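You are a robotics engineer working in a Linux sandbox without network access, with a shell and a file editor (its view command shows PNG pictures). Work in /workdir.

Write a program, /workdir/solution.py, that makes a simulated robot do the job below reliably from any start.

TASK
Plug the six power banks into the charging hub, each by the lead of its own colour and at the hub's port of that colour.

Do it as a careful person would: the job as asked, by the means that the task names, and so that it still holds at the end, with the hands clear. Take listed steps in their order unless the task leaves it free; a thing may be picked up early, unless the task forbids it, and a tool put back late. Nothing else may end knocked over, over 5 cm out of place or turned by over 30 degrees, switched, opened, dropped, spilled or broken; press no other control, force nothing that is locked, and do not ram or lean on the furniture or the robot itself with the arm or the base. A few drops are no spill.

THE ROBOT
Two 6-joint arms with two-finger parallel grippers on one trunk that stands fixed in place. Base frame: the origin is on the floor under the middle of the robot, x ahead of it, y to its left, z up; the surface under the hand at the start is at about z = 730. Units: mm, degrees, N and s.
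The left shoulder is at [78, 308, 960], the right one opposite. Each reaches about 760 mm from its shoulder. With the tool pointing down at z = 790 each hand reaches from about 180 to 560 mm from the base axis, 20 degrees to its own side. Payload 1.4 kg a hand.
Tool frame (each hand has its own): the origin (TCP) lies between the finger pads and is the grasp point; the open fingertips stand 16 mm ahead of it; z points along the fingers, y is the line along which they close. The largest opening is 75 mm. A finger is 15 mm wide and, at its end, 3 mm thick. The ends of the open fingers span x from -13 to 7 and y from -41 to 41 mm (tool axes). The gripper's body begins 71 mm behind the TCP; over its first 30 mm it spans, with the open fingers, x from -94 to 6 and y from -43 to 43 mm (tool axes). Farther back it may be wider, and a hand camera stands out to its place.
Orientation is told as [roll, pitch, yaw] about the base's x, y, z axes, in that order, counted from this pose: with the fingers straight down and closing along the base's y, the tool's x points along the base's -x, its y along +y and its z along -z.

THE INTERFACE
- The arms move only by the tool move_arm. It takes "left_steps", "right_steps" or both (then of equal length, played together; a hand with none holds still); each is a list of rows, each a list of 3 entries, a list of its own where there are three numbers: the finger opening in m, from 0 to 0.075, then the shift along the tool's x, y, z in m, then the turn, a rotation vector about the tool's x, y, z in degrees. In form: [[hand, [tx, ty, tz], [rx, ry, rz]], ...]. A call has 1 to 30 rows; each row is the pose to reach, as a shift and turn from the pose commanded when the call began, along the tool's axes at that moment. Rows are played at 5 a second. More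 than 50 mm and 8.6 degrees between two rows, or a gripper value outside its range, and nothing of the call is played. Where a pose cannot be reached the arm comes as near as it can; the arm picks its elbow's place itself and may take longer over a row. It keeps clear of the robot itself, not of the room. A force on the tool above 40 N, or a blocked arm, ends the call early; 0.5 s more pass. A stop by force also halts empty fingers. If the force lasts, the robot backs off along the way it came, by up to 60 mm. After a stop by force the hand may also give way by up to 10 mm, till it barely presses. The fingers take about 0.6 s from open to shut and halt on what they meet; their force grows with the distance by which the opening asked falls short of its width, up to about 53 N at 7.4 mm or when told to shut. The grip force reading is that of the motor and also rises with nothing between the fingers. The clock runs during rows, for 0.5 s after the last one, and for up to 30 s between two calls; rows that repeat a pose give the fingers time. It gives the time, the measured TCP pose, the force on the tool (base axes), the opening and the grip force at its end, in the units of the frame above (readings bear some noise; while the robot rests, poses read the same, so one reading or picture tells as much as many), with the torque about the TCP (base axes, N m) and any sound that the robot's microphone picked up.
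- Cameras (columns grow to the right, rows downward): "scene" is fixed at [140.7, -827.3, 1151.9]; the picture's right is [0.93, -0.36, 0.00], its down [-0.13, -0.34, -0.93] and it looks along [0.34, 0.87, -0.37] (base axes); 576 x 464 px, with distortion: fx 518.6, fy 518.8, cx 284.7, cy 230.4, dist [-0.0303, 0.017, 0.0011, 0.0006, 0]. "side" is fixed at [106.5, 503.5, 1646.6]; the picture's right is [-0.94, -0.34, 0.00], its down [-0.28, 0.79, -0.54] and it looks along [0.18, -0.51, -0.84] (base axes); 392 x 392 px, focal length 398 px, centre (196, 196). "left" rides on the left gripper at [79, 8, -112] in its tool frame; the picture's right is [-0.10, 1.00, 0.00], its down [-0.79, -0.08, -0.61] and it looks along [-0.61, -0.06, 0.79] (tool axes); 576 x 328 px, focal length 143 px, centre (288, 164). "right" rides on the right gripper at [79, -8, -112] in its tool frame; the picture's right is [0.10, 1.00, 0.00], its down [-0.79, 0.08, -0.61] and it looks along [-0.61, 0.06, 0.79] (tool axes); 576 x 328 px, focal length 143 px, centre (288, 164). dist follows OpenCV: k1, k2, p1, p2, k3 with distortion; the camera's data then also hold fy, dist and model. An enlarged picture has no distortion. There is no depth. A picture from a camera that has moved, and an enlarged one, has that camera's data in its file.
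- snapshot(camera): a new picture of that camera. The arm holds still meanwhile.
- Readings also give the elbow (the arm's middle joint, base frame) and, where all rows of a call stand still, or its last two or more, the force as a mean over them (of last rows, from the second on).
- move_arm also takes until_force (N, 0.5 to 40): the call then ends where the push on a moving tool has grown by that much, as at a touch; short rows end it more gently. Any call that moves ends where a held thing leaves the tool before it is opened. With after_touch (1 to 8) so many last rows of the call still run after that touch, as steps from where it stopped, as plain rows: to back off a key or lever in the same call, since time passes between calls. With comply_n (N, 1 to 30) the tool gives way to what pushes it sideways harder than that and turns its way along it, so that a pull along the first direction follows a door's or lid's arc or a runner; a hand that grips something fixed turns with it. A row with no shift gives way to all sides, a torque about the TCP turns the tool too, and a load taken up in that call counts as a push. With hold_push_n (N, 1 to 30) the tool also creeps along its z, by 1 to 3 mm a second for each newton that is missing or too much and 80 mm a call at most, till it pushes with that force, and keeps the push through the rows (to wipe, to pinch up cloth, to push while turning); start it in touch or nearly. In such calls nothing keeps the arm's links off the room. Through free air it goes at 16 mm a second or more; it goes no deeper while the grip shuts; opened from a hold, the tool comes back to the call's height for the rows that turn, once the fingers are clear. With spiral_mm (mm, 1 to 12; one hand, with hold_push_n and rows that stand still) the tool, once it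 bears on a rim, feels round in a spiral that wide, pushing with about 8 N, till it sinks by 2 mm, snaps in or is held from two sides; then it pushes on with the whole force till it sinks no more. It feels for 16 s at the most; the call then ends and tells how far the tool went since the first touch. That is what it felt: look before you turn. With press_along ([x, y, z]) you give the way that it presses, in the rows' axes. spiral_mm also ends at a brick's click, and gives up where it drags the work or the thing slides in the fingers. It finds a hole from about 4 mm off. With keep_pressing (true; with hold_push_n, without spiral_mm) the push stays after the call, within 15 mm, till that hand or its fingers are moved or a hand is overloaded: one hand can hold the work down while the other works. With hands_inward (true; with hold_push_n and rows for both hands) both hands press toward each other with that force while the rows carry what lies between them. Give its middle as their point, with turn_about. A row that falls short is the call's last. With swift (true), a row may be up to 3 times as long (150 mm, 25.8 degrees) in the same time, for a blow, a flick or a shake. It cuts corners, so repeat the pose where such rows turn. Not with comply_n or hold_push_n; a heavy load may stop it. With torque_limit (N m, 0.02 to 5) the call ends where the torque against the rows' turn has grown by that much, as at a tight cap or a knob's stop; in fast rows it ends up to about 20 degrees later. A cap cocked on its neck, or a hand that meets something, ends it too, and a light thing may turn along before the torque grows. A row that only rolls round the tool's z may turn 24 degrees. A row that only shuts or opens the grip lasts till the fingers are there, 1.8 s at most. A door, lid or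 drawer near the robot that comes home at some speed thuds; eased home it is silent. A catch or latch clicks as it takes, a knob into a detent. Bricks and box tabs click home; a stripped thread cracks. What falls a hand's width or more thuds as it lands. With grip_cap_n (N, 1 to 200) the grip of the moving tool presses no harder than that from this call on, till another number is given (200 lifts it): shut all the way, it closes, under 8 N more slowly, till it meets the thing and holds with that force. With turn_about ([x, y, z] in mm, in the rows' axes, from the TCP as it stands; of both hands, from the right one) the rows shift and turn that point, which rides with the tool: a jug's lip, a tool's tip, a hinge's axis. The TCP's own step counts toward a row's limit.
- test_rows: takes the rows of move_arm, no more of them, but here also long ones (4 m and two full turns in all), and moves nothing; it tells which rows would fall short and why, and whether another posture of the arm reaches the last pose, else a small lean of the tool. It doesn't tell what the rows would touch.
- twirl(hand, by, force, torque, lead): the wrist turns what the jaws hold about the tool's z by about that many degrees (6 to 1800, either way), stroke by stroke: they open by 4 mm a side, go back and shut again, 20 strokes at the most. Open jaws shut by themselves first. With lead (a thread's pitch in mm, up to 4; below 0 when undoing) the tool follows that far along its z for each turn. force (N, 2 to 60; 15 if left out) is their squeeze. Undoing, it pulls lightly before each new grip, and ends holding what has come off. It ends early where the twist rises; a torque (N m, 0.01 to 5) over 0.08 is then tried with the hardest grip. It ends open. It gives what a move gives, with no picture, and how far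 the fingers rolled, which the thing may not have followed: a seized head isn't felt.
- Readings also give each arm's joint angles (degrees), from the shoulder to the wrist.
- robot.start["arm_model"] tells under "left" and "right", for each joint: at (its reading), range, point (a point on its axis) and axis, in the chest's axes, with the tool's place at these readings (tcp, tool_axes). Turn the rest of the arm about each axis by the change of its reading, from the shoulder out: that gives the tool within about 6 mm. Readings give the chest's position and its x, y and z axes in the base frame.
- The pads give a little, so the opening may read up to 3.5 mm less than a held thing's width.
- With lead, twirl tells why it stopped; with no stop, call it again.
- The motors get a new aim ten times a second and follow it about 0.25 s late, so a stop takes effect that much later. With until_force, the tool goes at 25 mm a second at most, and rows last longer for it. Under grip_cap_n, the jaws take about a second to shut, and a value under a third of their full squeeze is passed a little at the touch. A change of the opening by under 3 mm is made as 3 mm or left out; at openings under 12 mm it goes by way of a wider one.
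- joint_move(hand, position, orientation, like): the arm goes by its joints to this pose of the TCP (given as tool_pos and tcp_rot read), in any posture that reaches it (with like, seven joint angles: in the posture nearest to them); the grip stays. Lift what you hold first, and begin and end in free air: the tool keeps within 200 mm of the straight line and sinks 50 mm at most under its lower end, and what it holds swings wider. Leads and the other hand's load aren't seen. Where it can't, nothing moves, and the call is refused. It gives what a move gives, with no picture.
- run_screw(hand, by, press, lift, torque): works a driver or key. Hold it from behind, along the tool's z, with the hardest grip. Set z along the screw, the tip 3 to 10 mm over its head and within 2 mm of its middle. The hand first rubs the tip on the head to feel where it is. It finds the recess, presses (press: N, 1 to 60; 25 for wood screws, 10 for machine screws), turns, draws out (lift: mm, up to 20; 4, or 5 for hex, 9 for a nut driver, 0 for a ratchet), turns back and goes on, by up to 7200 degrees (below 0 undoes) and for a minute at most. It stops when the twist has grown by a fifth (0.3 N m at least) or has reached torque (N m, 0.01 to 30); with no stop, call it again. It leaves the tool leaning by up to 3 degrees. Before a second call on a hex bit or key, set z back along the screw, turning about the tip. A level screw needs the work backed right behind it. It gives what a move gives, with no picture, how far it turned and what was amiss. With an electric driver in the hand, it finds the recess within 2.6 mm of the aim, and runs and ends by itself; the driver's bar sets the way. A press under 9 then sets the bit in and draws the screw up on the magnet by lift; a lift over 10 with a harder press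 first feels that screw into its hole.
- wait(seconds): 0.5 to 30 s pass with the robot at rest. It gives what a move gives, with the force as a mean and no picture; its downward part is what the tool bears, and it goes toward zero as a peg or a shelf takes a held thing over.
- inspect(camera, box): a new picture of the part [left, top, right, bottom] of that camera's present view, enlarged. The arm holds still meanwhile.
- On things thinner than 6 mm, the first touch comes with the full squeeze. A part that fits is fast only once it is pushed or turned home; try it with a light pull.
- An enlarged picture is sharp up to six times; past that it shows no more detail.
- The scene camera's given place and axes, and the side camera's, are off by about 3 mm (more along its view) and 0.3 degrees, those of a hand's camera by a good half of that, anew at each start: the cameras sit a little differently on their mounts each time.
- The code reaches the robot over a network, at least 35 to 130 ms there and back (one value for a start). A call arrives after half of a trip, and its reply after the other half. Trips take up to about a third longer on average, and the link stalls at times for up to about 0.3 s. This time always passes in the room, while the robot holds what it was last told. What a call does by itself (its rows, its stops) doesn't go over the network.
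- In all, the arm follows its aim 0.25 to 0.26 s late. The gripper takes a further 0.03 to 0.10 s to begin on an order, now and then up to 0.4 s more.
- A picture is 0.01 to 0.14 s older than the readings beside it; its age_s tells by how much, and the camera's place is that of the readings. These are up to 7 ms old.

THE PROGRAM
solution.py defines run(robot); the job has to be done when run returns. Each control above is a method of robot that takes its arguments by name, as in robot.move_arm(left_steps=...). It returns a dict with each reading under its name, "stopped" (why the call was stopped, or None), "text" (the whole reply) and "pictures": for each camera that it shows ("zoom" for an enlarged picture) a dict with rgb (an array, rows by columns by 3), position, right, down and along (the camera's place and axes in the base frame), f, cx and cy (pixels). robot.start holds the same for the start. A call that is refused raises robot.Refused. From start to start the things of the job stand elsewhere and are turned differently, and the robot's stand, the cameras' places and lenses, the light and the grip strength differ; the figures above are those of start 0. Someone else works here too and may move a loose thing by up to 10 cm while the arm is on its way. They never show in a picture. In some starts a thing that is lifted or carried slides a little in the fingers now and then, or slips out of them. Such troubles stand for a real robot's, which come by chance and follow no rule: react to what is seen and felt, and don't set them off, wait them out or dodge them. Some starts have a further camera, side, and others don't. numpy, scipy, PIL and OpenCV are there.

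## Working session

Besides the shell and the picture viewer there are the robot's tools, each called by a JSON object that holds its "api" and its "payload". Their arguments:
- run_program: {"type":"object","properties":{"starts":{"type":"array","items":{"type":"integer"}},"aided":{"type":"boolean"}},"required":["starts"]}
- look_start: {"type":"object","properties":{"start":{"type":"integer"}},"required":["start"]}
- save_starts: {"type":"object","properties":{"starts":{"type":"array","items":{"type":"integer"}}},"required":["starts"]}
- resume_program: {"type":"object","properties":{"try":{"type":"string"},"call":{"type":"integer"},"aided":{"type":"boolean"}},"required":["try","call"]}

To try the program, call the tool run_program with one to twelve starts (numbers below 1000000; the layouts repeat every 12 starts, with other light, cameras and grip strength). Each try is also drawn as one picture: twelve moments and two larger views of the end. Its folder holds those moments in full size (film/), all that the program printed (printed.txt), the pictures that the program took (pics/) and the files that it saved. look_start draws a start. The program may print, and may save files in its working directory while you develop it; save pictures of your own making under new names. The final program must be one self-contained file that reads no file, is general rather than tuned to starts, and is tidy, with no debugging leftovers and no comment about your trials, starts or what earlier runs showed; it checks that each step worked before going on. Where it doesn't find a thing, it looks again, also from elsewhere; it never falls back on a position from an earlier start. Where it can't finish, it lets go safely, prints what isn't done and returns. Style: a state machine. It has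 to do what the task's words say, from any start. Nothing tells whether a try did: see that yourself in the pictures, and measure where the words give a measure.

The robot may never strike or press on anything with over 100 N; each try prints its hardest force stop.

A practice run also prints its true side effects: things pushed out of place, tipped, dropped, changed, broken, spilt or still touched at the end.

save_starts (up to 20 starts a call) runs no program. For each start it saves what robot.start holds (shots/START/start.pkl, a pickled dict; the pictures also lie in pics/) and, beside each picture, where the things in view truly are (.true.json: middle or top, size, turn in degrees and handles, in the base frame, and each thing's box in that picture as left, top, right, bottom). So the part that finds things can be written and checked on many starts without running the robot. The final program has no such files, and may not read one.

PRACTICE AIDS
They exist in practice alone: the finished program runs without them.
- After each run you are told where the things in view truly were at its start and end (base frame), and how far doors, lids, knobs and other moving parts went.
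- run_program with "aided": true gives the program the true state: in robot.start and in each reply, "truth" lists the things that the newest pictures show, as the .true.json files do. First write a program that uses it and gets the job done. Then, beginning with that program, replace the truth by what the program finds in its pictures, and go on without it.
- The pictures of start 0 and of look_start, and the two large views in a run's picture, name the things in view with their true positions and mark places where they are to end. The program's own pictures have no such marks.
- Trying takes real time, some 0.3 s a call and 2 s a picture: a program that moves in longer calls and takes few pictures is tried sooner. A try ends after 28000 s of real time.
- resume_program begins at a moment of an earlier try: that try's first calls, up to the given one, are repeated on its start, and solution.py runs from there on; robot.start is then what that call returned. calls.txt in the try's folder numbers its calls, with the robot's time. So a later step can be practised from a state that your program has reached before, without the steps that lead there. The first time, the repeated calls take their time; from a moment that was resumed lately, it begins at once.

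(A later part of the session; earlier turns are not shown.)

```bash
cd /workdir && sed -n 275,520p src/h_job.py
```

```text
                plug.T = expected
                share, best = max((share, best), (plug.search(view, *guess), plug.T), key=lambda found: found[0])
        plug.T = best
        error = carry(inv(self.grasp.frame()), self.arm.fingertips())
        dbg('  lying %.2f' % share, plug.T[:3, 3] - expected[:3, 3], plug.T[2, 3].round(1), angles(plug.T), 'corner', error, mark(view, plug))  #D
        if share < SHOWN or not -10 < plug.T[2, 3] < 30:
            raise Trouble('it is not where it was seen')
        return error

    def measure_held(self, shifts, pitches):
        """Finds how the plug sits in the fingers, by the picture that was taken for this."""
        view, hand = self.seat_view
        plug = Plug(self.end.colour, self.end.shape, hand @ self.held, lying=False)
        share = plug.search(view, shifts, pitches)
        change = inv(hand @ self.held) @ plug.T  #D
        self.held = inv(hand) @ plug.T
        dbg('  held %.2f' % share, change[:3, 3], angles(change), 'gap', self.arm.gap, 'seat', self.seat(), mark(view, plug))  #D
        return share >= SHOWN

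    def seat(self):
        """How the held plug is off a firm grasp: its shift and its turn."""
        off = Grasp(Plug(self.end.colour, self.end.shape, pose()), tilt=self.grasp.tilt).tool_pose(0) @ self.held
        return np.r_[off[:3, 3], angles(off)]

    def sight_port(self):
        """Looks at the port while nothing hides it, and settles the marks by which it is found once the plug does."""
        arm, end, station = self.arm, self.end, self.station
        others = set(station.bank_ports) - {end.colour}
        view = arm.look(end.port - [0, 0, 5], 3)
        self.marks = station.parts(without=others)
        shown = arm.register(view, self.marks, (3, 1.5, 0.7), least=14 if end.shape is SMALL else 45)
        for colour in others if end.shape is SMALL else ():
            if abs(station.bank_ports[colour] - end.port[1]) < 100:
                self.marks += station.bank_as_seen(view, colour)
        dbg('  sighted', shown, '#%d' % view.n)  #D
        return shown

    def tip_offset(self):
        """Looks at the port, and gives where the held plug's tip is from its mouth."""
        arm = self.arm
        self.check_grip()
        view = arm.look(self.end.port - [0, 0, 5], 3)
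        ok = arm.register(view, self.marks, (2, 1, 0.6), least=35)
        offset = carry(arm.where() @ self.held, self.end.shape.tip) - self.end.port
        dbg('  tip', offset, mark(view, Plug(self.end.colour, self.end.shape, arm.where() @ self.held)), '' if ok else 'UNREG')  #D
        return offset

    def depth(self):
        """How far the held plug's tip is past the line of the ports."""
        return carry(self.arm.where() @ self.held, self.end.shape.tip)[0]

    def joints_at(self, depth):
        """The joint angles that put the held plug in line with its port, with its tip that far in."""
        return self.arm.joints(self.end.at_port(depth) @ inv(self.held))

    def touch(self, depths, force):
        """Draws the tip back, and brings it up to the port through these depths, in the end with a light force."""
        arm = self.arm
        sway = np.eye(6)[0] * np.sign(self.joints_at(-12) - self.joints_at(0)) * 0.7
        aims = [self.joints_at(depth) + self.lead + sway * np.clip(-depth / 4 - 2, 0, 1) for depth in depths]
        push = arm.lead_for([1, 0, 0], self.end.port)
        arm.play([arm.chain.forward(q) for q in aims + [aims[-1] + push * each for each in force]])

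    def press(self, depth, force):
        """Aims the tip at that depth, and lets a force along the port rise and fall again.

        The force points a little down, which keeps a bank in its rack.
        """
        q, lead = self.joints_at(depth) + self.lead, self.arm.lead_for([force, 0, -0.13 * max(force, 0)], self.end.port)
        shares = (0.15, 0.3, 0.45, 0.6, 0.7, 0.8, 0.9, 1, 1, 0.8, 0.6, 0.4, 0.2, 0.1, 0.1)
        self.arm.play([self.arm.chain.forward(q + lead * share) for share in shares], may_stall=True)

    # ---- states

    def survey(self):
        """Finds the hub, calibrates both arms by it, and finds the banks."""
        station = self.station
        for y, x in ((-20, 400), (-140, 400), (80, 400), (-80, 330), (40, 330), (-260, 380)):
            if station.hub_colours is None:
                arm = self.use(self.arms[1])
                arm.move(arm.within_reach(inv(arm.station) @ tool([x, y, 900], 30)))
                station.sight(arm, arm.look(carry(inv(arm.station), [x + 140, y, 750]), 1.6))
        if station.hub_colours is None:
            raise Trouble('the hub does not show')
        higher = 15 * self.setbacks
        for arm in self.arms[::-1]:
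            self.use(arm)
            seen = 0
            for x, y, z, tilt, yaw in ((-70, 60, 120, 35, 0), (-90, 20, 90, 40, 15), (-90, 200, 130, 25, -20)):
                arm.move(arm.within_reach(tool([x, arm.sign * y, z + higher], tilt, arm.sign * yaw)))
                seen += station.sight(arm, arm.look([0, 0, 25], 2))
            if seen < 2:
                raise Trouble(f'the hub does not show from the {arm.side}')
            for y in (200, 240):
                arm.move(arm.within_reach(tool([-90, arm.sign * y, 130 + higher], 30)))
                view = arm.look([0, arm.sign * 160, 30], 2)
                arm.register(view, hub_parts(station.hub_colours))
                station.sight_banks(view)
                if sum(arm.sign * port > 0 for port in station.bank_ports.values()) == 3:
                    break
        if len(station.bank_ports) < len(COLOURS):
            raise Trouble('not all banks show')
        for port, colour in zip(HUB_PORTS, station.hub_colours):
            pair = End(colour, LARGE, port), End(colour, SMALL, station.bank_ports[colour])
            pair[0].partner, pair[1].partner = pair[::-1]
            self.ends += pair
        for end, arm, tilt in product(self.ends, self.arms, TILTS[::-1]):
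            if arm.reserve(end.port_grasp(end.shape.seated, tilt).tool_pose(0), bend=38) >= 0:
                end.tilts[arm] = tilt
        return self.scan

    def scan(self):
        """Looks over the table for the plugs that come next, and from more standpoints while none of their leads is whole."""
        self.held = self.plan = None
        if any('pop' in arm.sounds for arm in self.arms):
            return self.review
        sought, side = self.next_ends(), self.arm.sign
        standpoints = [(np.clip(end.place[0] + 10, -200, -80), end.place[1], 170) for end in sought if end.place is not None and len(sought) < 3]
        standpoints += [(x, side * y, z) for x, z, ys in ((-120, 170, (200, 50, -50, -200)), (-230, 170, (-200, 0, 200)),
                                                         (-40, 130, (290, 140, 20, -100, -290))) for y in ys]
        for end in sought:
            end.plug = None
        for count, place in enumerate(standpoints):
            whole = [end.plug and (end.partner.plug or end.partner not in sought) for end in sought]
            if any(whole) if count > 6 else all(whole) and len(sought) < 3:
                break
            plan = self.look_down(place)
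            for colour in {end.colour for end in sought}:
                for plug in plan.plugs(colour):
                    for end in sought:
                        if (end.colour, end.shape) == (colour, plug.shape) and (not end.plug or plug.trust > end.plug.trust):
                            end.plug, end.place = plug, plug.T[:3, 3]
        for end in sought:
            end.follow(self.plan, self.ends)
            if end.plug and end.partner.plug and end.partner in sought:
                end.side = np.sign(end.place[1] - end.partner.place[1])
        return self.choose

    def choose(self):
        """Picks the lead to go on with, so that none ends up under many others, and the end of it that goes first.

        An end that is hard to get at goes first, while the lead can still be tugged freely. Otherwise the large plug
        does, as the hub bears a pull better than a bank, unless that would strand or bury the small one.
        """
        sought = self.next_ends()
        if not sought:
            return self.finish if self.reviewed else self.review
        trouble = {end: min(grasp.cost() for grasp in grasps(end.plug)) if end.plug else 4 * AWKWARD for end in sought}
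        leads = {end.colour: [each for each in sought if each.colour == end.colour] for end in sought}
        harm = np.zeros((len(COLOURS), len(COLOURS)))
        for end, other in product(self.ends, sought):
            harm[end.colour, other.colour] += end.colour != other.colour and end.hampers(other)
        done = [colour for colour in range(len(COLOURS)) if colour not in leads]

        def cost(order):
            return (sum(harm[done + list(order[:i]), colour].sum() ** 2 for i, colour in enumerate(order))
                    + sum(min(trouble[end], 4) / 20 + 2 * end.setbacks for end in leads[order[0]]))

        order = min(permutations(leads), key=cost)
        dbg('choose', ''.join(COLOURS[c][0] for c in order), ' '.join('%s%s(%s):%.1f%s' % (COLOURS[e.colour][0], e.shape.name[0].upper(), '%d,%d,%d' % (*e.plug.T[:2, 3], angles(e.plug.T)[2]) if e.plug else '-', trouble[e], ''.join(COLOURS[c][0] + str(n) for c, n in e.under.items())) for e in sought))  #D
        poses = {end: end.plug.T for end in leads[order[0]] if end.plug}
        self.end = end = max(leads[order[0]], key=lambda end: (
            max(trouble[end], AWKWARD), len(poses) == 2 and -self.shifts(end, poses),
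            not (end.partner.plug and abs(end.partner.place[1] - end.port[1]) < 40), end.shape is LARGE))
        if end.plug and end.covered():
            return self.trace
        if end.plug:
            return self.study
        return self.scan if len(leads) > 1 else self.review if end.pushed and not self.reviewed else self.trace

    def study(self):
        """Looks closely at the plug, and settles which arm takes it, how, and where to."""
        end = self.end
        x, y = end.plug.T[:2, 3]
        self.look_down([min(x + 50, -30), y, 130], np.interp(x, [-120, -50], [-3, 12]))
        view = self.arm.look(end.plug.T[:3, 3] - 25 * end.plug.T[:3, 0], 3.5)
        near = [plug for plug in self.chart(view).plugs(end.colour) if plug.shape is end.shape]
        if not near:
            dbg('  lost', mark(view, end.plug))  #D
            end.plug, end.misgrips = None, end.misgrips + 1
            if end.misgrips > 1:
                return self.trace
            raise Trouble('it is not where it was seen')
        end.plug, end.place = near[0], near[0].T[:3, 3]
        dbg('  study', end.plug.T[:3, 3], angles(end.plug.T), '%.2f' % end.plug.trust, mark(view, end.plug))  #D
        end.follow(self.plan, self.ends)
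        if end.hook or end.covered():
            dbg('  hooked', end.hook)  #D
            return self.trace
        chance = np.random.default_rng(self.setbacks)
        costs = {(grasp, arm): grasp.cost() + end.misgrips * (1.5 + chance.random())
                 for arm in self.arms for grasp in grasps(end.plug, end.tilts.get(arm, TILTS[0]))}
        for grasp, arm in sorted(costs, key=lambda way: costs[way] + 2 * (way[1] not in end.tilts) + 0.01 * (way[1] is not self.arm)):
            if costs[grasp, arm] < AWKWARD + min(end.moves, 4) + 2 * end.partner.seated and self.can_take(arm, grasp):
                if arm not in end.tilts:
                    for place in (-220, y / 3, 170), (-100, y / 3, 170):
                        self.look_down(place)
                self.grasp, direct = grasp, grasp.firm and arm in end.tilts
                self.use(arm)
                self.drop = None if direct else self.free_place()
                if self.drop is None and not direct:
                    break
                dbg('  grasp', arm.side, 'firm' if grasp.firm else (grasp.spot[:2, 3], angles(grasp.spot)[2].round()), 'tilt %d' % grasp.tilt, 'play %d sweep %d cost %.1f first %.1f snag %d shove %d' % (grasp.opening - grasp.width + .1, grasp.sweep, grasp.cost(), min(costs.values()), grasp.snag(), grasp.shove()), '' if self.drop is None else 'drop %s %d' % (self.drop[:2, 3], angles(self.drop)[2]))  #D
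                return self.hover
        dbg('  awkward %.1f' % min(costs.values()))  #D
        return self.trace

    def trace(self):
        """Looks at the whole lead of a plug that is hidden or hard to get at, and settles how to tug it into the open."""
        end, other = self.end, self.end.partner
        for y in [end.place[1]] if end.plug else self.arm.sign * np.array([170, -170, 0]):
            self.look_down([-220, y, 170])
            self.look_down([-90, y, 170])
        end.follow(self.plan, self.ends)
        covered = end.covered()
        end.moves += 1
        if len(end.line) < 20:
            line, end.hook = self.plan.course(end.colour), 0
            if len(line) < 20:
                raise Trouble('its lead does not show')
            tips = line[[0, -1]]
            known = other.port if other.seated else other.place if other.plug else None
            wanted = astray(tips) + self.plan.at(tips, self.plan.crowding(end.colour)) if known is None else norm(tips - known, axis=1)
            end.line = line if wanted[0] > wanted[1] else line[::-1]
        end.place = end.line[0]
        LOG[self.plan.view.n].update(line=end.line, plan=self.plan.kind)  #D
        for tug in self.ways_to_free():
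            for arm in sorted(self.arms, key=lambda arm: arm is not self.nearer_arm(tug.spot[1, 3])):
                if self.can_follow(arm, tug):
                    self.tug = tug
                    self.use(arm)
                    dbg('  tug' if tug.way is not None else '  hoist', arm.side, end.line[0, :2], tug.spot[:2, 3], tug.way[:2] if tug.way is not None else tug.berth[:2, 3], 'cost %.1f hook %d' % (tug.cost, end.hook), tug.landing[:2], '' if tug.way is not None else 'hang %d yaw %d>%d spot %d' % (tug.hang, angles(tug.bend)[2], angles(tug.berth)[2], angles(tug.spot)[2]), '#%d' % self.plan.view.n)  #D
                    return self.pinch
        if not (end.hook or covered):
            raise Trouble('no hand can get at it')
        end.moves += 2
        return self.study

    def pinch(self):
        """Finds the cable from just above, and pinches it."""
        arm, tug = self.arm, self.tug
        arm.offsets, arm.opening = arm.usual_offsets, tug.OPENING
        arm.move(tug.tool_pose(90), tug.tool_pose(45))
        self.lead = 0.8 * (arm.joints(tug.tool_pose(45)) - arm.q)
        strands = Plan(arm.look(tug.spot[:3, 3], 3), self.solids()).strands(self.end.colour)
        off = [carry(inv(strand), tug.spot[:3, 3]) for strand in strands]
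```

```bash
cd /workdir && cat src/g_grasp.py && cat src/f_plugs.py
```

```text
# ---------------------------------------------------------------- ways to take hold

TILTS = (30.0, 41.0)  # of the fingers on a plug; the second one is for a port at the limit of the arm's reach


def flat(T):
    """That pose, laid level on the table."""
    return pose([*T[:2, 3], 0], euler(yaw=angles(T)[2]))


def cells(T, along, across, step=1.0):
    """The cells of a rectangle in a level frame: their own two coordinates, and their places."""
    u, v = np.mgrid[along[0]:along[1] + step / 2:step, across[0]:across[1] + step / 2:step]
    return u, v, carry(T, np.stack([u, v, 0 * u], -1))


def clutter(plan, frame, opening, own):
    """How much fingers that come down at this frame would meet cables. own tells the places that are to be gripped."""
    half = opening / 2
    u, v, places = cells(frame, (-14, 30), (-half - 10, half + 10))
    under = np.interp(abs(v), [half, half + 4.5, half + 5], [1, 0.1, 0]) * np.interp(u, [-4, -3, 8, 16, 17], [0, 1, 1, 0.3, 0])
    return (~own(places) * ((plan.at(places) >= 0) * under / 10 + plan.at(places, plan.raised) / 16)).sum()


def astray(places):
    """How far these places lie outside the part of the table where a plug is easy to take."""
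    return norm(places[..., :2] - np.clip(places[..., :2], [-215, -275], [-75, 275]), axis=-1)


class Grasp:
    """A way to take a plug. Its spot is where the fingertips shut, in the level frame of the plug.

    They come down sweep mm ahead of it and go back from there, which shoves other cables off the plug.
    Only a firm grasp, on the back of the body, is good for plugging in. The others serve to shift the plug.
    """

    def __init__(self, plug, spot=None, play=14.0, sweep=0.0, tilt=TILTS[0]):
        self.plug, self.sweep, self.tilt = plug, sweep, tilt
        self.firm = spot is None
        self.spot = pose([tilt / 4 - 2.5 - plug.shape.half[0], 0, 0]) if self.firm else spot
        self.width = 2 * plug.shape.half[1]
        self.opening = self.width + play

    def frame(self, T=None):
        """The spot, at the level of the plug's underside, for the plug as it lies or at the pose T."""
        T = self.plug.T if T is None else T
        level = carry(T, self.spot[:3, 3])[2] - abs(T[2, 1:3]) @ self.plug.shape.half[1:]
        return pose(level * UP) @ flat(T) @ self.spot

    def tool_pose(self, height, ahead=0.0, T=None):
        pitch = np.clip(angles(self.plug.T if T is None else T)[1], -4, 16)
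        return self.frame(T) @ tool([ahead, 0, height], self.tilt - self.firm * pitch) @ pose(-CORNER)

    def own(self, places):
        """Which of these places show the plug, or its cable right behind it."""
        plug, (u, v, _) = self.plug, np.moveaxis(carry(inv(flat(self.plug.T)), places), -1, 0)
        return (plug.plan.at(places) == plug.colour) & (u < plug.shape.half[0] + 4) & (abs(v) < plug.shape.half[1] + 3)

    def snag(self):
        """How far the plug must be drawn back to come out from under other cables."""
        tip, half = self.plug.shape.tip[0], self.plug.shape.half[1]
        u, _, places = cells(flat(self.plug.T), (min(self.spot[0, 3] + self.sweep + 4, tip + 12), tip + 12), (-half - 2, half + 2))
        crossing = u[(self.plug.plan.at(places) >= 0) & ~self.own(places)]
        return tip + 15 - crossing.min() if len(crossing) > 8 else 0.0

    def shove(self):
        """How far the fingers would shove a lead that is plugged in."""
        plan, back = self.plug.plan, self.snag() + 5
        u, _, places = cells(self.frame(), (-back, self.sweep), (-self.opening / 2, self.opening / 2))
        met = u[plan.at(places, plan.plugged) & ~self.own(places)]
        return np.median(met) + back if len(met) > 20 else 0.0

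    def clutter(self):
        return clutter(self.plug.plan, self.frame() @ pose([self.sweep, 0, 0]), self.opening, self.own)

    def cost(self):
        return (self.clutter() + 3 * (not self.firm) + 2 * (self.sweep > 0) + self.sweep / 25 + self.shove() / 6
                + (14 - self.opening + self.width) / 12 + (self.tilt > TILTS[0]))


def grasps(plug, tilt=TILTS[0]):
    """The ways to take a plug that lies on the table."""
    length = plug.shape.half[0]
    return ([Grasp(plug, play=play, sweep=sweep, tilt=tilt) for play in (14, 9) for sweep in range(0, 41, 5)]
            + [Grasp(plug, pose([-6, 0, 0]), play, tilt=0) for play in (14, 9)]
            + [Grasp(plug, pose([along, 0, 0]) @ ABOUT, play) for play in (14, 9) for along in (length - 6, 9 - length)])


class Tug:
    """A way to draw a plug into the open by its cable: the level pose where that is pinched, and the way it is pulled."""
    OPENING, SQUEEZE = 18.0, 4

    def __init__(self, spot, way, landing, cost):
        self.spot, self.way, self.landing, self.cost = spot, way, landing, cost

    def tool_pose(self, height, frame=None):
        """Near the robot the fingers point a little back, which keeps the hand off the trunk."""
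        frame = self.spot if frame is None else frame
        lean = np.interp(frame[0, 3], [-285, -215], [15, 0])
        tilt, roll = 8 - (lean + 8 * lean / 15) * frame[0, 0], np.clip(lean * frame[1, 0], -10, 10)
        return frame @ tool([0, 0, height + max(-tilt / 4, 0)], tilt, roll=roll) @ pose(-CORNER)

    def path(self, arm):
        """The tool poses from the pinch to the place where the cable is let go of, and the one above that."""
        steps = (12, 0.1), (12, 0.6), (12, 1), (3, 1), (80, 1)
        return [self.tool_pose(height, pose(share * self.way) @ self.spot) for height, share in steps]


class Hoist(Tug):
    """A way to lift a loose lead near its bend till it hangs free of the others, and to lay it on top of them.

    bend and berth are the level poses of its bend, with x toward the plugs, before and after. It hangs down by hang.
    """

    def __init__(self, spot, bend, hang, cost, berth=None):
        super().__init__(spot, None, None if berth is None else carry(berth, [LEG, 0, 0]), cost)
        self.bend, self.hang, self.berth = bend, hang, berth

    def path(self, arm):
        goal, ahead = self.berth @ inv(self.bend) @ self.spot, self.berth[:3, 0]
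        run = min(self.hang + 15, (-45 - goal[0, 3]) / ahead[0])
        steps = [(height, self.spot) for height in (12, 90, 180, self.hang + 45)]
        steps += [(self.hang + 45, pose(run * ahead) @ goal)]
        steps += [(3 + (self.hang + 15) * share ** 0.85, pose(run * share ** 1.2 * ahead) @ goal) for share in (1, 0.7, 0.35, 0.1, 0)]
        return [arm.leaning(self.tool_pose(height, frame)) for height, frame in steps + [(80, goal)]]


def pinches(plan, colour, line, steps):
    """For these steps along a cable: the level pose for the fingers, and how hard the cable is to pinch there."""
    for i in steps:
        along = line[i - 2] - line[i + 2]
        spot = pose(line[i], euler(yaw=wrap(np.degrees(np.arctan2(along[1], along[0])), 180)))
        met = clutter(plan, spot, Tug.OPENING, lambda at: (plan.at(at) == colour) & (abs(carry(inv(spot), at)[..., 1]) < 5))
        yield i, spot, met + 5 * (plan.at(line[i]) != colour)


def hoists(plan, colour, line):
    """The ways to lift the lead that has this course, best first. It is still open where they lay it."""
    if len(line) < 45:
        return []
    apex = 10 + (norm(line[20:] - line[:-20], axis=1) + abs(np.arange(10, len(line) - 10) - 59) / 4).argmin()
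    arms = min(apex, len(line) - 1 - apex, 30)
    ahead = line[apex - arms] + line[apex + arms] - 2 * line[apex]
    bend = pose(line[apex], euler(yaw=np.degrees(np.arctan2(ahead[1], ahead[0]))))
    steps = range(max(apex - 30, 2), min(apex + 31, len(line) - 2), 2)
    return sorted((Hoist(spot @ turned, bend, LEG + 25 + STEP * abs(i - apex), met + abs(i - apex) / 6)
                   for i, spot, met in pinches(plan, colour, line, steps)
                   for turned in [pose()] + [ABOUT] * int(spot[0, 0] < 0.5)), key=lambda hoist: hoist.cost)


def tugs(plan, end):
    """The tugs that move the plug at the start of that end's line, best first. Each try asks for a longer one.

    No tug takes the fingers across a lead that is plugged in, draws its own lead tight, or shoves a plug ahead.
    """
    colour, line, other = end.colour, end.line, end.partner
    needed = STEP * end.hook + 40 if end.hook else 30 * min(end.moves, 5)
    crowding = plan.crowding(colour)
    fence = cv2.dilate((plan.plugged & (plan.kind != colour)).astype(np.uint8), np.ones((9, 9)))
    crossings = np.flatnonzero(plan.at(line, fence))
    fence = cv2.dilate(fence, np.ones((11, 11)))
    ways = np.array([euler(yaw=heading) @ [length, 0, 0] for heading in range(0, 360, 15) for length in range(40, 201, 15)])
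    found = []
    for i, spot, met in pinches(plan, colour, line, range(max(12, end.hook + 4), len(line) - 2, 2)):
        place = line[i]
        pivot = crossings[crossings < i].max(initial=0)
        goals = place + ways
        reach = norm(goals - line[pivot], axis=1)
        gain = reach - STEP * (i - pivot)
        landings = (line[np.clip(gain // STEP, 0, pivot).astype(int)]
                    + (goals - line[pivot]) * (np.maximum(gain - STEP * pivot, 0) / np.maximum(reach, 1))[:, None])
        good = (gain > 25) & (abs(goals[:, :2] + [175, 0]) < [115, 310]).all(1) & ~plan.at(np.linspace(place, goals, 30), fence).any(0)
        for plug in [line[0]] + [other.place] * bool(other.plug and not other.seated):
            good &= norm(goals - plug, axis=1) > norm(place - plug) - 15
        if other.seated:
            good &= norm(goals - other.port, axis=1) < max(norm(place - other.port) + 12, LEAD_LENGTH - STEP * i - 50)
        buckling = 2 * ((crossings > i) & (crossings < i + 25)).any()
        costs = (plan.at(landings, crowding) + astray(landings) / 6 + norm(ways, axis=1) / 80 - 4 * gain / norm(ways, axis=1)
                 + np.maximum(needed - gain, 0) / 10 + met + buckling + i / 60)
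        found += [Tug(spot, *each) for each in zip(ways[good], landings[good], costs[good])]
    return sorted(found, key=lambda tug: tug.cost)


# ---------------------------------------------------------------- plugs on the table

UP = np.array([0, 0, 1.0])
ABOUT = pose(axes=euler(yaw=180))
STEP = 4.0
SHOWN = 0.45  # the share of its outline by which a plug counts as seen


class Plan:
    """The table as seen from straight above, one mm to a cell: the colour of what lies on it.

    What the view hides is filled in from an earlier plan. plugged are the colours of leads with an end in a port.
    """
    LOW, HIGH = np.array([-400, -420]), np.array([0, 400])

    def __init__(self, view, solids, plugged=(), earlier=None):
        x, y = np.mgrid[self.LOW[0]:self.HIGH[0], self.LOW[1]:self.HIGH[1]]
        pixels = view.project(np.stack([x, y, np.full_like(x, 4)], -1)).astype(np.float32)
        self.view = view
        self.kind = self.seen = cv2.remap(view.masked(solids), pixels, None, cv2.INTER_NEAREST, borderValue=UNSEEN)
        if earlier:
            self.kind = np.where(self.seen == UNSEEN, earlier.kind, self.seen)
        self.plugged = np.isin(self.kind, plugged)
        self.raised = self.plugged * np.interp(x, [-110, -60], [0, 1]).astype(np.float32)

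    def at(self, points, layer=None):
        cells = np.clip(np.round(points[..., :2] - self.LOW).astype(int), 0, self.HIGH - self.LOW - 1)
        return (self.kind if layer is None else layer)[cells[..., 0], cells[..., 1]]

    def crowding(self, colour):
        """For each cell, how much the other leads would be in the way of taking a plug of that colour there."""
        others = (self.kind != colour) * (0.5 * (self.kind >= 0) + 0.5 * self.plugged + self.raised)
        others = np.where(self.kind == UNSEEN, 0.08, others)
        return 20 * (cv2.blur(others, (45, 49)) + cv2.blur(others, (21, 35)))

    def lumps(self, colour):
        """Places where that colour is wider than a cable, but narrower than a cloth."""
        mask = (self.seen == colour).astype(np.float32)
        seen = cv2.blur((self.seen != UNSEEN).astype(np.float32), (61, 61))
        density = cv2.GaussianBlur(mask, (0, 0), 3.5) * (cv2.blur(mask, (61, 61)) < 0.42 * seen)
        for _ in range(12):
            cell = np.unravel_index(density.argmax(), density.shape)
            if density[cell] < 0.68:
                return
            cv2.circle(density, (int(cell[1]), int(cell[0])), 15, 0, -1)
            yield self.LOW + cell

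    def strands(self, colour):
        """Level poses along the cable of that colour, where it runs singly and straight."""
        own = np.argwhere(self.kind == colour) + self.LOW
        found = []
        for near in KDTree(own).query_ball_point(own[np.unique(own // 7, axis=0, return_index=True)[1]], 11):
            if 45 < len(near) < 135:
                (thin, long), axes = np.linalg.eigh(np.cov(own[near].T))
                if thin < 3.4 and long > 26:
                    yaw = wrap(np.degrees(np.arctan2(axes[1, 1], axes[0, 1])), 180)
                    found.append(pose([*own[near].mean(0), 0], euler(yaw=yaw)))
        return found

    def follow(self, colour, start):
        """Follows the cable of that colour from a level pose backward, also under other cables.

        Gives a place for every step of its course, as far as it shows.
        """
        worth = cv2.GaussianBlur((self.kind == colour) - 1.0 * (self.kind == BARE), (0, 0), 1) - 0.1
        bends = np.arange(-24, 25, 6)
        paths, headings, scores, peaks = start[None, None, :3, 3], angles(start)[2:] + 180, np.zeros(1), np.zeros(1)
        best = 0, paths[0]
        while len(paths) and paths.shape[1] < LEAD_LENGTH / STEP:
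            parents, bend = np.repeat(np.arange(len(paths)), len(bends)), np.tile(bends, len(paths))
            headings = headings[parents] + bend
            places = paths[parents, -1] + STEP * np.stack([np.cos(np.radians(headings)), np.sin(np.radians(headings)), 0 * bend], 1)
            scores = scores[parents] + self.at(places, worth) - (bend / 26) ** 2
            peaks = np.maximum(peaks[parents], scores)
            order = np.flatnonzero(scores > peaks - 4)
            order = order[np.argsort(-scores[order])]
            cell = (places[order, 0] // 2 * 1000 + places[order, 1] // 2) * 100 + headings[order] % 360 // 12
            keep = order[np.sort(np.unique(cell, return_index=True)[1])[:800]]
            paths = np.concatenate([paths[parents[keep]], places[keep, None]], 1)
            headings, scores, peaks = headings[keep], scores[keep], peaks[keep]
            if len(keep) and scores[0] > best[0]:
                best = scores[0], paths[0]
        return best[1]

    def covers(self, colour, line):
        """The steps of a cable's course at which another cable lies on it, each with that cable's colour."""
        found = {}
        for i, (a, b) in enumerate(zip(line, line[1:])):
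            _, _, places = cells(pose(a, euler(yaw=np.degrees(np.arctan2(*(b - a)[1::-1])))), (0, STEP - 1), (-3, 3))
            for kinds in self.at(places):
                others = kinds[(kinds >= 0) & (kinds != colour)]
                if len(others) >= 3 and (kinds == colour).sum() <= 1:
                    found[i] = np.bincount(others).argmax()
        return found

    def course(self, colour):
        """The longest stretch of the cable of that colour that can be followed."""
        strands = self.strands(colour)
        return max((np.r_[self.follow(colour, spot @ ABOUT)[:0:-1], self.follow(colour, spot)]
                    for spot in strands[::len(strands) // 8 + 1]),
                   key=lambda line: (self.at(line) == colour).sum(), default=np.zeros((0, 3)))

    def best_lay(self, colour, shape, middle):
        """The pose near middle at which a plug of that shape explains the colours best, and its score."""
        length, width = shape.half[:2]
        along = np.linspace(-length + 2, length - 2, 7)
        body = [(u, v) for u in along for v in np.linspace(-width + 1.2, width - 1.2, 4)]
        beside = [(u, v) for u in along for v in (-width - 3.5, width + 3.5)]
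        beside += [(-length - u, v) for u in (5, 8) for v in (-6, 6)]
        ahead = [(length + u, v) for u in (5, 7, 9) for v in (-3, 0, 3)]
        cable = [(-length - u, 0) for u in (3, 5, 7, 9, 11, 13)]
        groups = ((body, 1.0), (beside, -0.7), (ahead, -0.4), (cable, 0.4))
        points = np.concatenate([group for group, _ in groups])
        weights = np.concatenate([np.full(len(group), weight / len(group)) for group, weight in groups])
        yaws = np.arange(-180, 180, 7.5)
        turned = points @ turn(np.outer(yaws, [0, 0, 1]))[:, :2, :2].transpose(0, 2, 1)
        places = middle + np.mgrid[-9:10:1.5, -9:10:1.5].reshape(2, -1).T
        kinds = self.at(places[:, None, None] + turned, self.seen)
        scores = np.where(kinds == colour, 1.0, np.where(kinds == BARE, 0.0, 0.4)) @ weights
        place, yaw = np.unravel_index(scores.argmax(), scores.shape)
        return pose([*places[place], shape.half[2]], euler(yaw=yaws[yaw])), scores.max()

    def plugs(self, colour):
        """The plugs of that colour, surest first."""
        found = []
        for middle in self.lumps(colour):
            for shape in (LARGE, SMALL):
                T, score = self.best_lay(colour, shape, middle)
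                if score > 0.8:
                    plug = Plug(colour, shape, T)
                    plug.T, share = plug.fit(self.view, T, UP, [3, 3, 6, 4, 3, 8], (3, 2, 1.2, 0.8), faint=0.25)
                    plug.trust, plug.plan = share + score / 2, self
                    found.append(plug)
        kept = []
        for plug in sorted(found, key=lambda plug: -plug.trust):
            if plug.trust > 0.9 and all(norm(plug.T[:3, 3] - other.T[:3, 3]) > 14 for other in kept):
                kept.append(plug)
        return kept


class Plug:
    def __init__(self, colour, shape, T, lying=True):
        self.colour, self.shape, self.T, self.lying, self.trust, self.plan = colour, shape, T, lying, 0.0, None

    def fit(self, view, start, known, spread, reaches, faint):
        """Fits a pose to the plug's outline, hardly moving it along the unit vector known.

        Gives the pose, and the share of the outline that was found.
        """
        def place(x, _=None):
            return pose(x[:3] - 0.9 * known * (known @ x[:3])) @ start @ pose(axes=turn(x[3:]))

        fit = Fit([view], [Part(self.shape.body, self.colour, faint=faint, buried=self.lying)], place, spread, reaches)
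        return place(fit.x), fit.share

    def contrast(self, view, T):
        """How much more of the plug's colour lies inside its outline than just outside."""
        tint = np.clip((view.layers(self.colour)[..., 3] - 0.04) / 0.08, 0, 1)
        corners = np.clip(view.project(carry(T, self.shape.body)), -2e3, 2e3).astype(np.int32)
        inside = cv2.fillConvexPoly(np.zeros(tint.shape, np.uint8), cv2.convexHull(corners), 1)
        size = 2 * round(2 * view.f / norm(T[:3, 3] - view.T[:3, 3])) + 1
        ring = cv2.dilate(inside, np.ones((size, size))) - inside
        shown = 1 - self.lying * view.foreign(self.colour)
        return cv2.mean(tint, inside * shown)[0] - cv2.mean(tint, ring * shown)[0]

    def search(self, view, shifts, pitches=(0,), rolls=(0,), freedom=1.0):
        """Measures the pose in a near view, trying it shifted and turned. Gives the share of the outline found.

        A lying plug's height, roll and pitch are as free as freedom says. A held plug keeps its distance.
        """
        ray = self.T[:3, 3] - view.T[:3, 3]
        known = (1 - freedom) * UP if self.lying else ray / norm(ray)
        found = []
        for shift, pitch, roll in product(shifts, pitches, rolls):
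            T, share = self.fit(view, self.T @ pose(shift, euler(roll, pitch)), known, [4, 4, 4, 2 * freedom, 5 * freedom, 3],
                                (4, 2.5, 1.5, 0.8, 0.5), faint=0.09)
            change = norm(T[:3, 3] - self.T[:3, 3]) + norm(turn_of(inv(self.T) @ T) * [0.2, 1, 1]) / 2
            found.append((share + self.contrast(view, T) - change / 80, share, T))
        _, share, T = max(found, key=lambda each: each[0])
        if share >= SHOWN:
            self.T = T
        return share
```

```bash
cd /workdir && cat src/d_arm.py && cat src/c_things.py && cat x4.py && cat e27.py && cat e20.py && cat mk.py
```

```text
# ---------------------------------------------------------------- the arms

STIFFNESS = np.radians([80, 80, 80, 10, 10, 10])  # N m for each degree that a joint lags its aim
OPEN = 75.0
FULL_SQUEEZE = 200
TABLE_LEVEL = 730.0
TRUNK_EDGE = np.array([160.0, 845.0])  # x and z of the upper front edge of the plate that the arms stand on
CORNER = np.array([7.0, 0, 16])  # the lowest place of the fingertips, with the tool tilted forward


def fingers(opening):
    """Points on each of the two fingers, in the tool's frame."""
    up = np.arange(0, 88, 4.0)
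    thickness = np.interp(up, [0, 27, 60, 87], [2.5, 8.5, 21, 26])
    one = np.concatenate([np.stack([7 - deep * (14 + 0.9 * up), opening / 2 + out * thickness, 16 - up], 1)
                          for deep in (0, 0.5, 1) for out in (0, 1)])
    return [one, one * [1, -1, 1]]


class Trouble(Exception):
    """A step that did not work."""


class Arm:
    """One arm. Its poses are true ones in the station's frame: the readings, corrected by the joints' offsets."""

    def __init__(self, robot, side):
        start = robot.start
        self.robot, self.side, self.sign = robot, side, 1 if side == 'left' else -1
        self.chain = Chain(start['arm_model'][side], pose(start['chest position'], np.transpose(start['chest axes'])))
        self.station = pose([0, 0, TABLE_LEVEL])
        self.offsets = self.usual_offsets = np.zeros(6)
        self.opening, self.sounds = OPEN, set()
        self.take(start)
        self.aim = self.read
        picture = start['pictures'][side]
        self.cast = colour_cast(picture['rgb'])
        self.lens = View(picture, self.cast)
        self.mount = inv(self.read) @ self.lens.read

    def take(self, reply):
        self.read = pose(reply[self.side + '_tool_pos'], euler(*reply[self.side + '_tcp_rot'])) @ tool((0, 0, 0), 0)
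        self.q = self.chain.solve(self.read, np.array(reply[self.side + '_joint angles'])[Chain.JOINTS])[0]
        self.gap = reply[self.side + '_finger_gap']
        self.stopped = reply['stopped']
        self.listen(reply)

    def listen(self, reply):
        self.sounds |= {sound for sound in ('snap', 'pop') if sound in reply.get('heard', '')}

    def correction(self, q, offsets=None):
        """Turns a pose that is read at the joint angles q into the true one."""
        offsets = self.offsets if offsets is None else offsets
        return inv(self.station) @ self.chain.forward(q + offsets) @ inv(self.chain.forward(q))

    def where(self):
        return self.correction(self.q) @ self.read

    def fingertips(self):
        return carry(self.where(), CORNER)

    def joints(self, T):
        return self.chain.solve(self.station @ T, self.q + self.offsets)[0] - self.offsets

    def reserve(self, T, bend=48):
        """How far the joints stay from their limits and the hand from the trunk; below 0 the pose is out of reach.

        The elbow has to be bent that much, as a stretched arm is hard to place.
        """
        goal = self.station @ T
        swing = self.sign * np.degrees(np.arctan2(*(self.chain.points[0] - goal[:3, 3])[1::-1] * [1, -1]))
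        q, miss = self.chain.solve(goal, np.array([swing, 40, 90, 30, 90, 0.0]))
        q = q - self.usual_offsets
        bulges = carry(self.chain.forward(q), [self.mount[:3, 3], (0, 35, -85), (0, -35, -85), (0, 0, 0)])
        clear = norm(np.maximum(bulges[:, ::2] - TRUNK_EDGE, 0), axis=1).min() - 42
        return -miss if miss > 0.5 else min(abs(q[:, None] - self.chain.limits).min() - 8, q[2] - bend, clear)

    def spans(self, places):
        """Which of these places on the table are near enough to the shoulder to be worth a try."""
        return norm(places - carry(inv(self.station), self.chain.points[0])[:2], axis=1) < 570

    def within_reach(self, T):
        """That pose, drawn toward the middle of the arm's range till the arm reaches it."""
        easy = carry(inv(self.station), [380, self.sign * 280, 900])
        for _ in range(40):
            if self.reserve(T) >= 0:
                break
            T = pose((easy - T[:3, 3]) * [1, 1, 0] * 0.06) @ T
        return T

    def leaning(self, T):
        """That pose, with the fingers turned away from the shoulder as far as the wrist needs at that height."""
        away = (T[:3, 3] - carry(inv(self.station), self.chain.points[0])) * [1, 1, 0]
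        lean = np.interp(T[2, 3], [90, 280, 400], [0, 25, 42]) * np.cross(away, [0, 0, 1]) / norm(away)
        return pose(T[:3, 3], turn(lean) @ T[:3, :3])

    def room(self, T, opening, solids):
        """How near the hand would come to the boxes around these solids."""
        camera = self.mount[:3, 3] + np.mgrid[-1:2, -1:2, -1:2].reshape(3, -1).T * 18
        points = carry(T, np.concatenate(fingers(opening) + [camera]))
        return min(norm(points - np.clip(points, solid.min(0), solid.max(0)), axis=1).min() for solid in solids)

    def play(self, aims, may_stall=False, **options):
        """Commands these poses (as they would be read), one to a row where the step allows it."""
        while aims:
            aims = [row for start, goal in zip([self.aim] + aims, aims) for row in self.line(start, goal, 45)]
            steps, aims = [inv(self.aim) @ aim for aim in aims[:30]], aims[30:]
            rows = [[self.opening / 1000, (step[:3, 3] / 1000).tolist(), turn_of(step).tolist()] for step in steps]
            reply = self.robot.move_arm(**{self.side + '_steps': rows}, **options)
            self.take(reply)
            self.aim = self.read if self.stopped else self.aim @ steps[-1]
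            if self.stopped and not (may_stall and 'blocked' in self.stopped):
                raise Trouble(f'the {self.side} arm was stopped: {self.stopped}')
            if 'out of reach' in reply['text']:
                dbg('   SHORT', [l for l in reply['text'].split('\n') if 'out of reach' in l][0][50:], self.read[:3, 3], angles(self.read @ tool((0, 0, 0), 0)))  #D
                self.settle()

    def settle(self):
        """Commands the pose that the arm is at. A row that falls short leaves the commanded pose unknown."""
        self.aim = self.read
        goal = self.station @ self.within_reach(inv(self.station) @ self.read)
        self.take(self.robot.joint_move(hand=self.side, position=goal[:3, 3].tolist(), like=np.insert(self.q, 2, 0).tolist(),
                                        orientation=angles(goal @ tool((0, 0, 0), 0)).tolist()))
        self.aim = self.read if self.stopped else goal

    def line(self, start, goal, pace):
        count = int(np.ceil(max(norm(goal[:3, 3] - start[:3, 3]) / pace, norm(turn_of(goal @ inv(start))) / 7.5, 0.1)))
        return [between(start, goal, k / count) for k in range(1, count + 1)]

    def move(self, *goals, pace=35.0, lead=0.0, rest=1):
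        """Goes through the goals in straight lines, pace mm to a row. The joints aim past them by lead."""
        aims = [self.aim]
        for goal in goals:
            aims += self.line(aims[-1], self.chain.forward(self.joints(goal) + lead), pace)
        self.play(aims[1:] + aims[-1:] * rest)

    def lead_for(self, force, point):
        """How far the joints must aim past their place for the point to push with that force."""
        _, axes, points = self.chain.links(self.q + self.offsets)
        return np.cross(axes, carry(self.station, point) - points) @ (self.station[:3, :3] @ force) / 1000 / STIFFNESS

    def register(self, view, parts, reaches=(5, 3, 1.5, 0.7), least=60):
        """Refines the joints' offsets for this posture by the parts of the station that the view shows."""
        fit = Fit([view], parts, lambda x, _: view.T @ inv(self.correction(view.q, self.offsets + x) @ view.read),
                  np.full(6, 0.5), reaches)
        if fit.matched >= least:
            self.offsets = self.offsets + fit.x
            view.T = self.correction(view.q) @ view.read
        return fit.matched >= least

    def grip(self, opening, squeeze=FULL_SQUEEZE):
        self.opening = opening
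        self.play([self.aim] * (3 if squeeze == FULL_SQUEEZE else 8), grip_cap_n=squeeze)

    def look(self, target, zoom):
        size = np.array(self.lens.kind.shape[::-1])
        box = np.round(size / zoom)
        corner = np.clip(np.round(self.lens.project(target, self.where() @ self.mount) - box / 2), 0, size - box)
        reply = self.robot.inspect(camera=self.side, box=np.r_[corner, corner + box].astype(int).tolist())
        self.listen(reply)
        view = View(reply['pictures']['zoom'], self.cast)
        view.q, view.T = self.q, self.correction(self.q) @ view.read
        view.fingers = [carry(inv(self.mount), finger) for finger in fingers(self.gap)]
        return view


# ---------------------------------------------------------------- the things
# The station's frame has its origin on the table under the middle of the hub's front, x into the hub, z up.

PORT_HEIGHT = 33.0
LEAD_LENGTH = 440.0
LEG = 222.0  # a loose lead lies as a U; this far its plugs are from the bend
HUB_PORTS = (2.5 - np.arange(6)) * 36.0
BANK_PORTS = np.array([265.0, 220.0, 175.0, -175.0, -220.0, -265.0])
LABELS = np.array([[0, y, 11.8] for y in HUB_PORTS] + [[15.0, y, 54.85] for y in HUB_PORTS])
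FURNITURE = [rounded_box([-1, -114, 0], [110, 114, 56], 0)] + [
    rounded_box([-4, y - 71, 0], [110, y + 71, 46], 0) for y in (220, -220)]


class Shape:
    """A kind of plug. Its frame lies in the middle of its body, with x toward the metal tip."""

    def __init__(self, name, size, shell, force):
        self.name, self.half, self.seated, self.force = name, np.array(size) / 2, shell - 0.5, force
        self.tip = np.array([size[0] / 2 + shell, 0, 0])
        self.body = rounded_box(-self.half, self.half, 2.2)
        self.bounds = rounded_box(-self.half - [10, 0, 0], self.half + [shell, 0, 0], 0)


LARGE = Shape('large', (25.7, 15.9, 8.9), 9.0, 22)
SMALL = Shape('small', (23.8, 12.35, 8.0), 6.5, 21)


def hub_parts(colours):
    parts = []
    for y, colour in zip(HUB_PORTS, colours):
        parts.append(Part(rounded_box([0, y - 12, 5.45], [0, y + 12, 18.2], 3.8), colour))
        parts.append(Part(rounded_box([5.65, y - 12, 54.85], [24.3, y + 12, 54.85], 3.9), colour))
        parts.append(Part(rounded_box([0, y - 6.93, PORT_HEIGHT - 3.27], [0, y + 6.93, PORT_HEIGHT + 3.27], 0), None))
    return parts


def bank_parts(colour, T):
    """The port and the body of a bank. T is the level pose under the middle of its front."""
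    port = rounded_box([0, -5.35, PORT_HEIGHT - 2.55], [0, 5.35, PORT_HEIGHT + 2.55], 0)
    return [Part(carry(T, port), colour, hole=True),
            Part(carry(T, rounded_box([0, -11.85, 21.3], [94.5, 11.85, 44.6], 3.0)), colour,
                 shown=lambda points: (points[:, 2] > 34) | (points[:, 0] < T[0, 3] + 1.5))]


def match_labels(view):
    """Lays the hub's two rows of labels onto the patches of a view.

    Gives a score, the camera's pose that goes with it, and for each label that is seen its colour and pixel.
    """
    patches = view.patches()
    best = (0, None, {})
    if len(patches) < 6:
        return best
    colours, pixels = (np.array(column) for column in zip(*patches))
    spots = view.on_level(pixels, LABELS[0, 2])
    for a, b in np.ndindex(len(spots), len(spots)):
        line = spots[a] - spots[b]
        if line[1] <= 1.5 * abs(line[0]) or colours[a] == colours[b]:
            continue
        facing = euler(yaw=np.degrees(np.arctan2(line[0], line[1])))
        for apart in range(2, 6):
            stretch = (HUB_PORTS[0] - HUB_PORTS[apart]) / norm(line)
            for first in range(6 - apart if 0.8 < stretch < 1.25 else 0):
                T = pose(LABELS[first] + facing @ (view.T[:3, 3] - spots[a]) * stretch, facing @ view.T[:3, :3])
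                off = norm(view.project(LABELS, T)[:, None] - pixels, axis=2) * norm(LABELS[first] - T[:3, 3]) / view.f
                nearest, hit = off.argmin(1), off.min(1) < 8
                same = (colours[nearest[:6]] == colours[nearest[6:]])[hit[:6] & hit[6:]]
                score = hit.sum() + same.sum() - 3 * (~same).sum() - off.min(1)[hit].mean() / 8
                if score > best[0]:
                    best = (score, T, {k: patches[nearest[k]] for k in np.flatnonzero(hit)})
    return best
def EXPERIMENT(job,state):
    job.survey(); job.scan()
    def pull():
        arm,tug=job.arm,job.tug
        *path,above=tug.path(arm)
        shots=[]
        for part in (path[:4],path[4:6],path[6:8],path[8:]):
            arm.move(*part,lead=job.lead,pace=12); dbg('   gap',arm.gap)
            p=job.robot.inspect(camera='scene',box=[100,0,576,383])['pictures']['zoom']['rgb']; shots.append(p)
        cv2.imwrite('hoist%d.jpg'%len(done),np.concatenate(shots,1)[...,::-1])
        arm.grip(tug.OPENING); arm.move(above,pace=25,rest=0)
    done=[]
    for k in range(3):
        dbg('under',[(e.name,e.under) for e in job.ends if e.under])
        c=[e for e in job.ends if e.plug and e.covered() and e.colour not in done]
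        if not c: break
        job.end=c[0]; done.append(job.end.colour); NOW[1]='trace'
        try:
            s=job.trace()
            if s==job.pinch and job.pinch() and job.tug.way is None: pull()
        except Trouble as t: dbg('TROUBLE',t); job.recover()
        job.end=None; NOW[1]='scan'; n=len(LOG); job.scan(); dbg('scan',n,len(LOG)-1)
# e27.py RUN:i-j ... ortho mosaics of the wide views in these ranges
from dev import *
ims=[];C={}
for a in sys.argv[1:]:
    r,ij=a.split(':'); i,j=map(int,ij.split('-'))
    if r not in C: C={r:logof(r)}
    x,y=np.mgrid[30:-380:-1.,340:-400:-1.]; P=np.stack([x,y,0*x+3],-1)
    out=np.zeros(x.shape+(3,),np.uint8); best=np.full(x.shape,1e9)
    for l in C[r][i:j+1]:
        if l['f']>300: continue
        v=view_of(l); px=v.project(P).astype(np.float32)
        im=cv2.remap((255*(v.rgb/255.)**.7).astype(np.uint8),px,None,cv2.INTER_LINEAR)
        fing=np.zeros(v.kind.shape,np.uint8)
        for f in v.fingers: cv2.fillConvexPoly(fing,cv2.convexHull(np.clip(v.project(carry(v.T,f)),-2e4,2e4).astype(np.int32)),1)
        ok=(px[...,0]>0)&(px[...,0]<575)&(px[...,1]>0)&(px[...,1]<327)
        d=np.where(ok,norm(P-v.T[:3,3],axis=-1)+500.*cv2.remap(fing,px,None,cv2.INTER_NEAREST),1e9)
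        m=d<best; out[m]=im[m]; best[m]=d[m]
    cv2.putText(out,a[9:],(2,400),0,.6,(255,255,255)); ims.append(out)
sheet(ims,2)
# compact story of a run: one line for each study
import sys,glob,re
for d in sorted(glob.glob('/workdir/runs/%s*'%sys.argv[1])):
    print('==',d[-10:]); line=''; n=0
    for l in open(d+'/out.txt').read().split('\n'):
        w=l.split()
        if not w: continue
        pic=(re.findall(r'#\d+',l) or [''])[-1]
        if l.startswith('> study'): line+='\n%s %s%s'%(w[-2],w[2][0],w[3][0].upper()); n=0
        elif l.startswith('  study'): m=re.findall(r'-?[\d.]+',l); line+=' (%.0f,%.0f,%.0f) t%s%s'%(float(m[0]),float(m[1]),float(m[5]),m[6],pic)
        elif l.startswith('> trace'): line+='\n%s %s%s trace'%(w[-2],w[2][0],w[3][0].upper())
        elif l.startswith('  hooked'): line+=' hook'+w[1]
        elif l.startswith('   SHORT'): line+=' SHORT'
        elif l.startswith('  awk'): line+=' awk'+w[1]
        elif l.startswith('  tug'): m=re.findall(r'-?[\d.]+',l); line+=' %s src(%.0f,%.0f) at(%.0f,%.0f) by(%.0f,%.0f) c%.1f'%(w[1][0].upper(),*map(float,m[:7]))+pic
        elif l.startswith('  pinch'): line+=' p'+w[1]
        elif l.startswith('choose') and len(w[1])>1: line+='\n'+w[1]
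        elif l.startswith('  lost'): line+=' lost'+pic
        elif l.startswith('  grasp'):
            m=re.search(r'array\(\[(-?[\d.]+).*float64\((-?[\d.]+)',l)
            line+=' '+w[1][0].upper()+(' firm' if not m else ' at%.0f/%.0f'%(float(m[1]),float(m[2])))+''.join(' %s%s'%(k[:2],w[w.index(k)+1]) for k in('sweep','cost','snag','shove') if float(w[w.index(k)+1])>.9)+(' drop' if 'drop' in l else '')
        elif l.startswith('  lying'): n+=1; last='ly%dx%s%s'%(n,w[1],pic)
        elif l.startswith('  gap'): line+=' '+last+' g'+w[1]; n=0
        elif l.startswith('  tip'): n+=1; tip=l[l.index('[')+1:].split()[0]
        elif l.startswith('> offer'): n=0
        elif l.startswith('  go'): line+=' go%d%s'%(n,'s' if 'stuck' in l else ''); n=0
        elif l.startswith('  F '): line+=' F%s>%s'%(w[1],tip); n=0
        elif l.startswith('  BAD'): line+=' BAD'
        elif l.startswith('   !'): line+=' !'+('blk' if 'blocked' in l else 'force' if 'force' in l else 'left' if 'left the' in l else '')+(w[-1] if w[-1]!='None' else '')
        elif l.startswith('TROUBLE'): line+=(' '+last if 'where it' in l and n else '')+' T:'+l[8:40]; n=0
        elif l.startswith('review'): line+='\nreview '+' '.join(k+('%.1f'%sorted(map(float,v.split()))[len(v.split())//2] if v.split() else '-') for k,v in re.findall(r'(\w\w)\[(.*?)\]',l))
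        elif l.startswith(('real','MAX','Trace','> finish')): line+='\n'+l
    print(line)
# python mk.py [final] [max=N] [res=rundir:call] [X.py]
import sys,glob,pickle,base64
s=''.join(open(f).read() for f in sorted(glob.glob('/workdir/src/[a-y]_*.py')))
if 'final' in sys.argv:
    s=''.join(l for l in s.splitlines(True) if not l.rstrip().endswith('#D'))
else:
    s+=open('/workdir/z_log.py').read()
    for a in sys.argv[1:]:
        if a.startswith('max='): s+='MAXCALLS=%s\n'%a[4:]
        elif a.startswith('res='):
            d,c=a[4:].split(':'); C=pickle.load(open(glob.glob('/workdir/runs/%s*/check.pkl'%d)[0],'rb'))
            s+='RESUME=(%s,"%s")\n'%(c,base64.b64encode(C[int(c)]).decode())
        else: s+=open(a).read()
compile(s,'solution.py','exec'); open('/workdir/solution.py','w').write(s)
```

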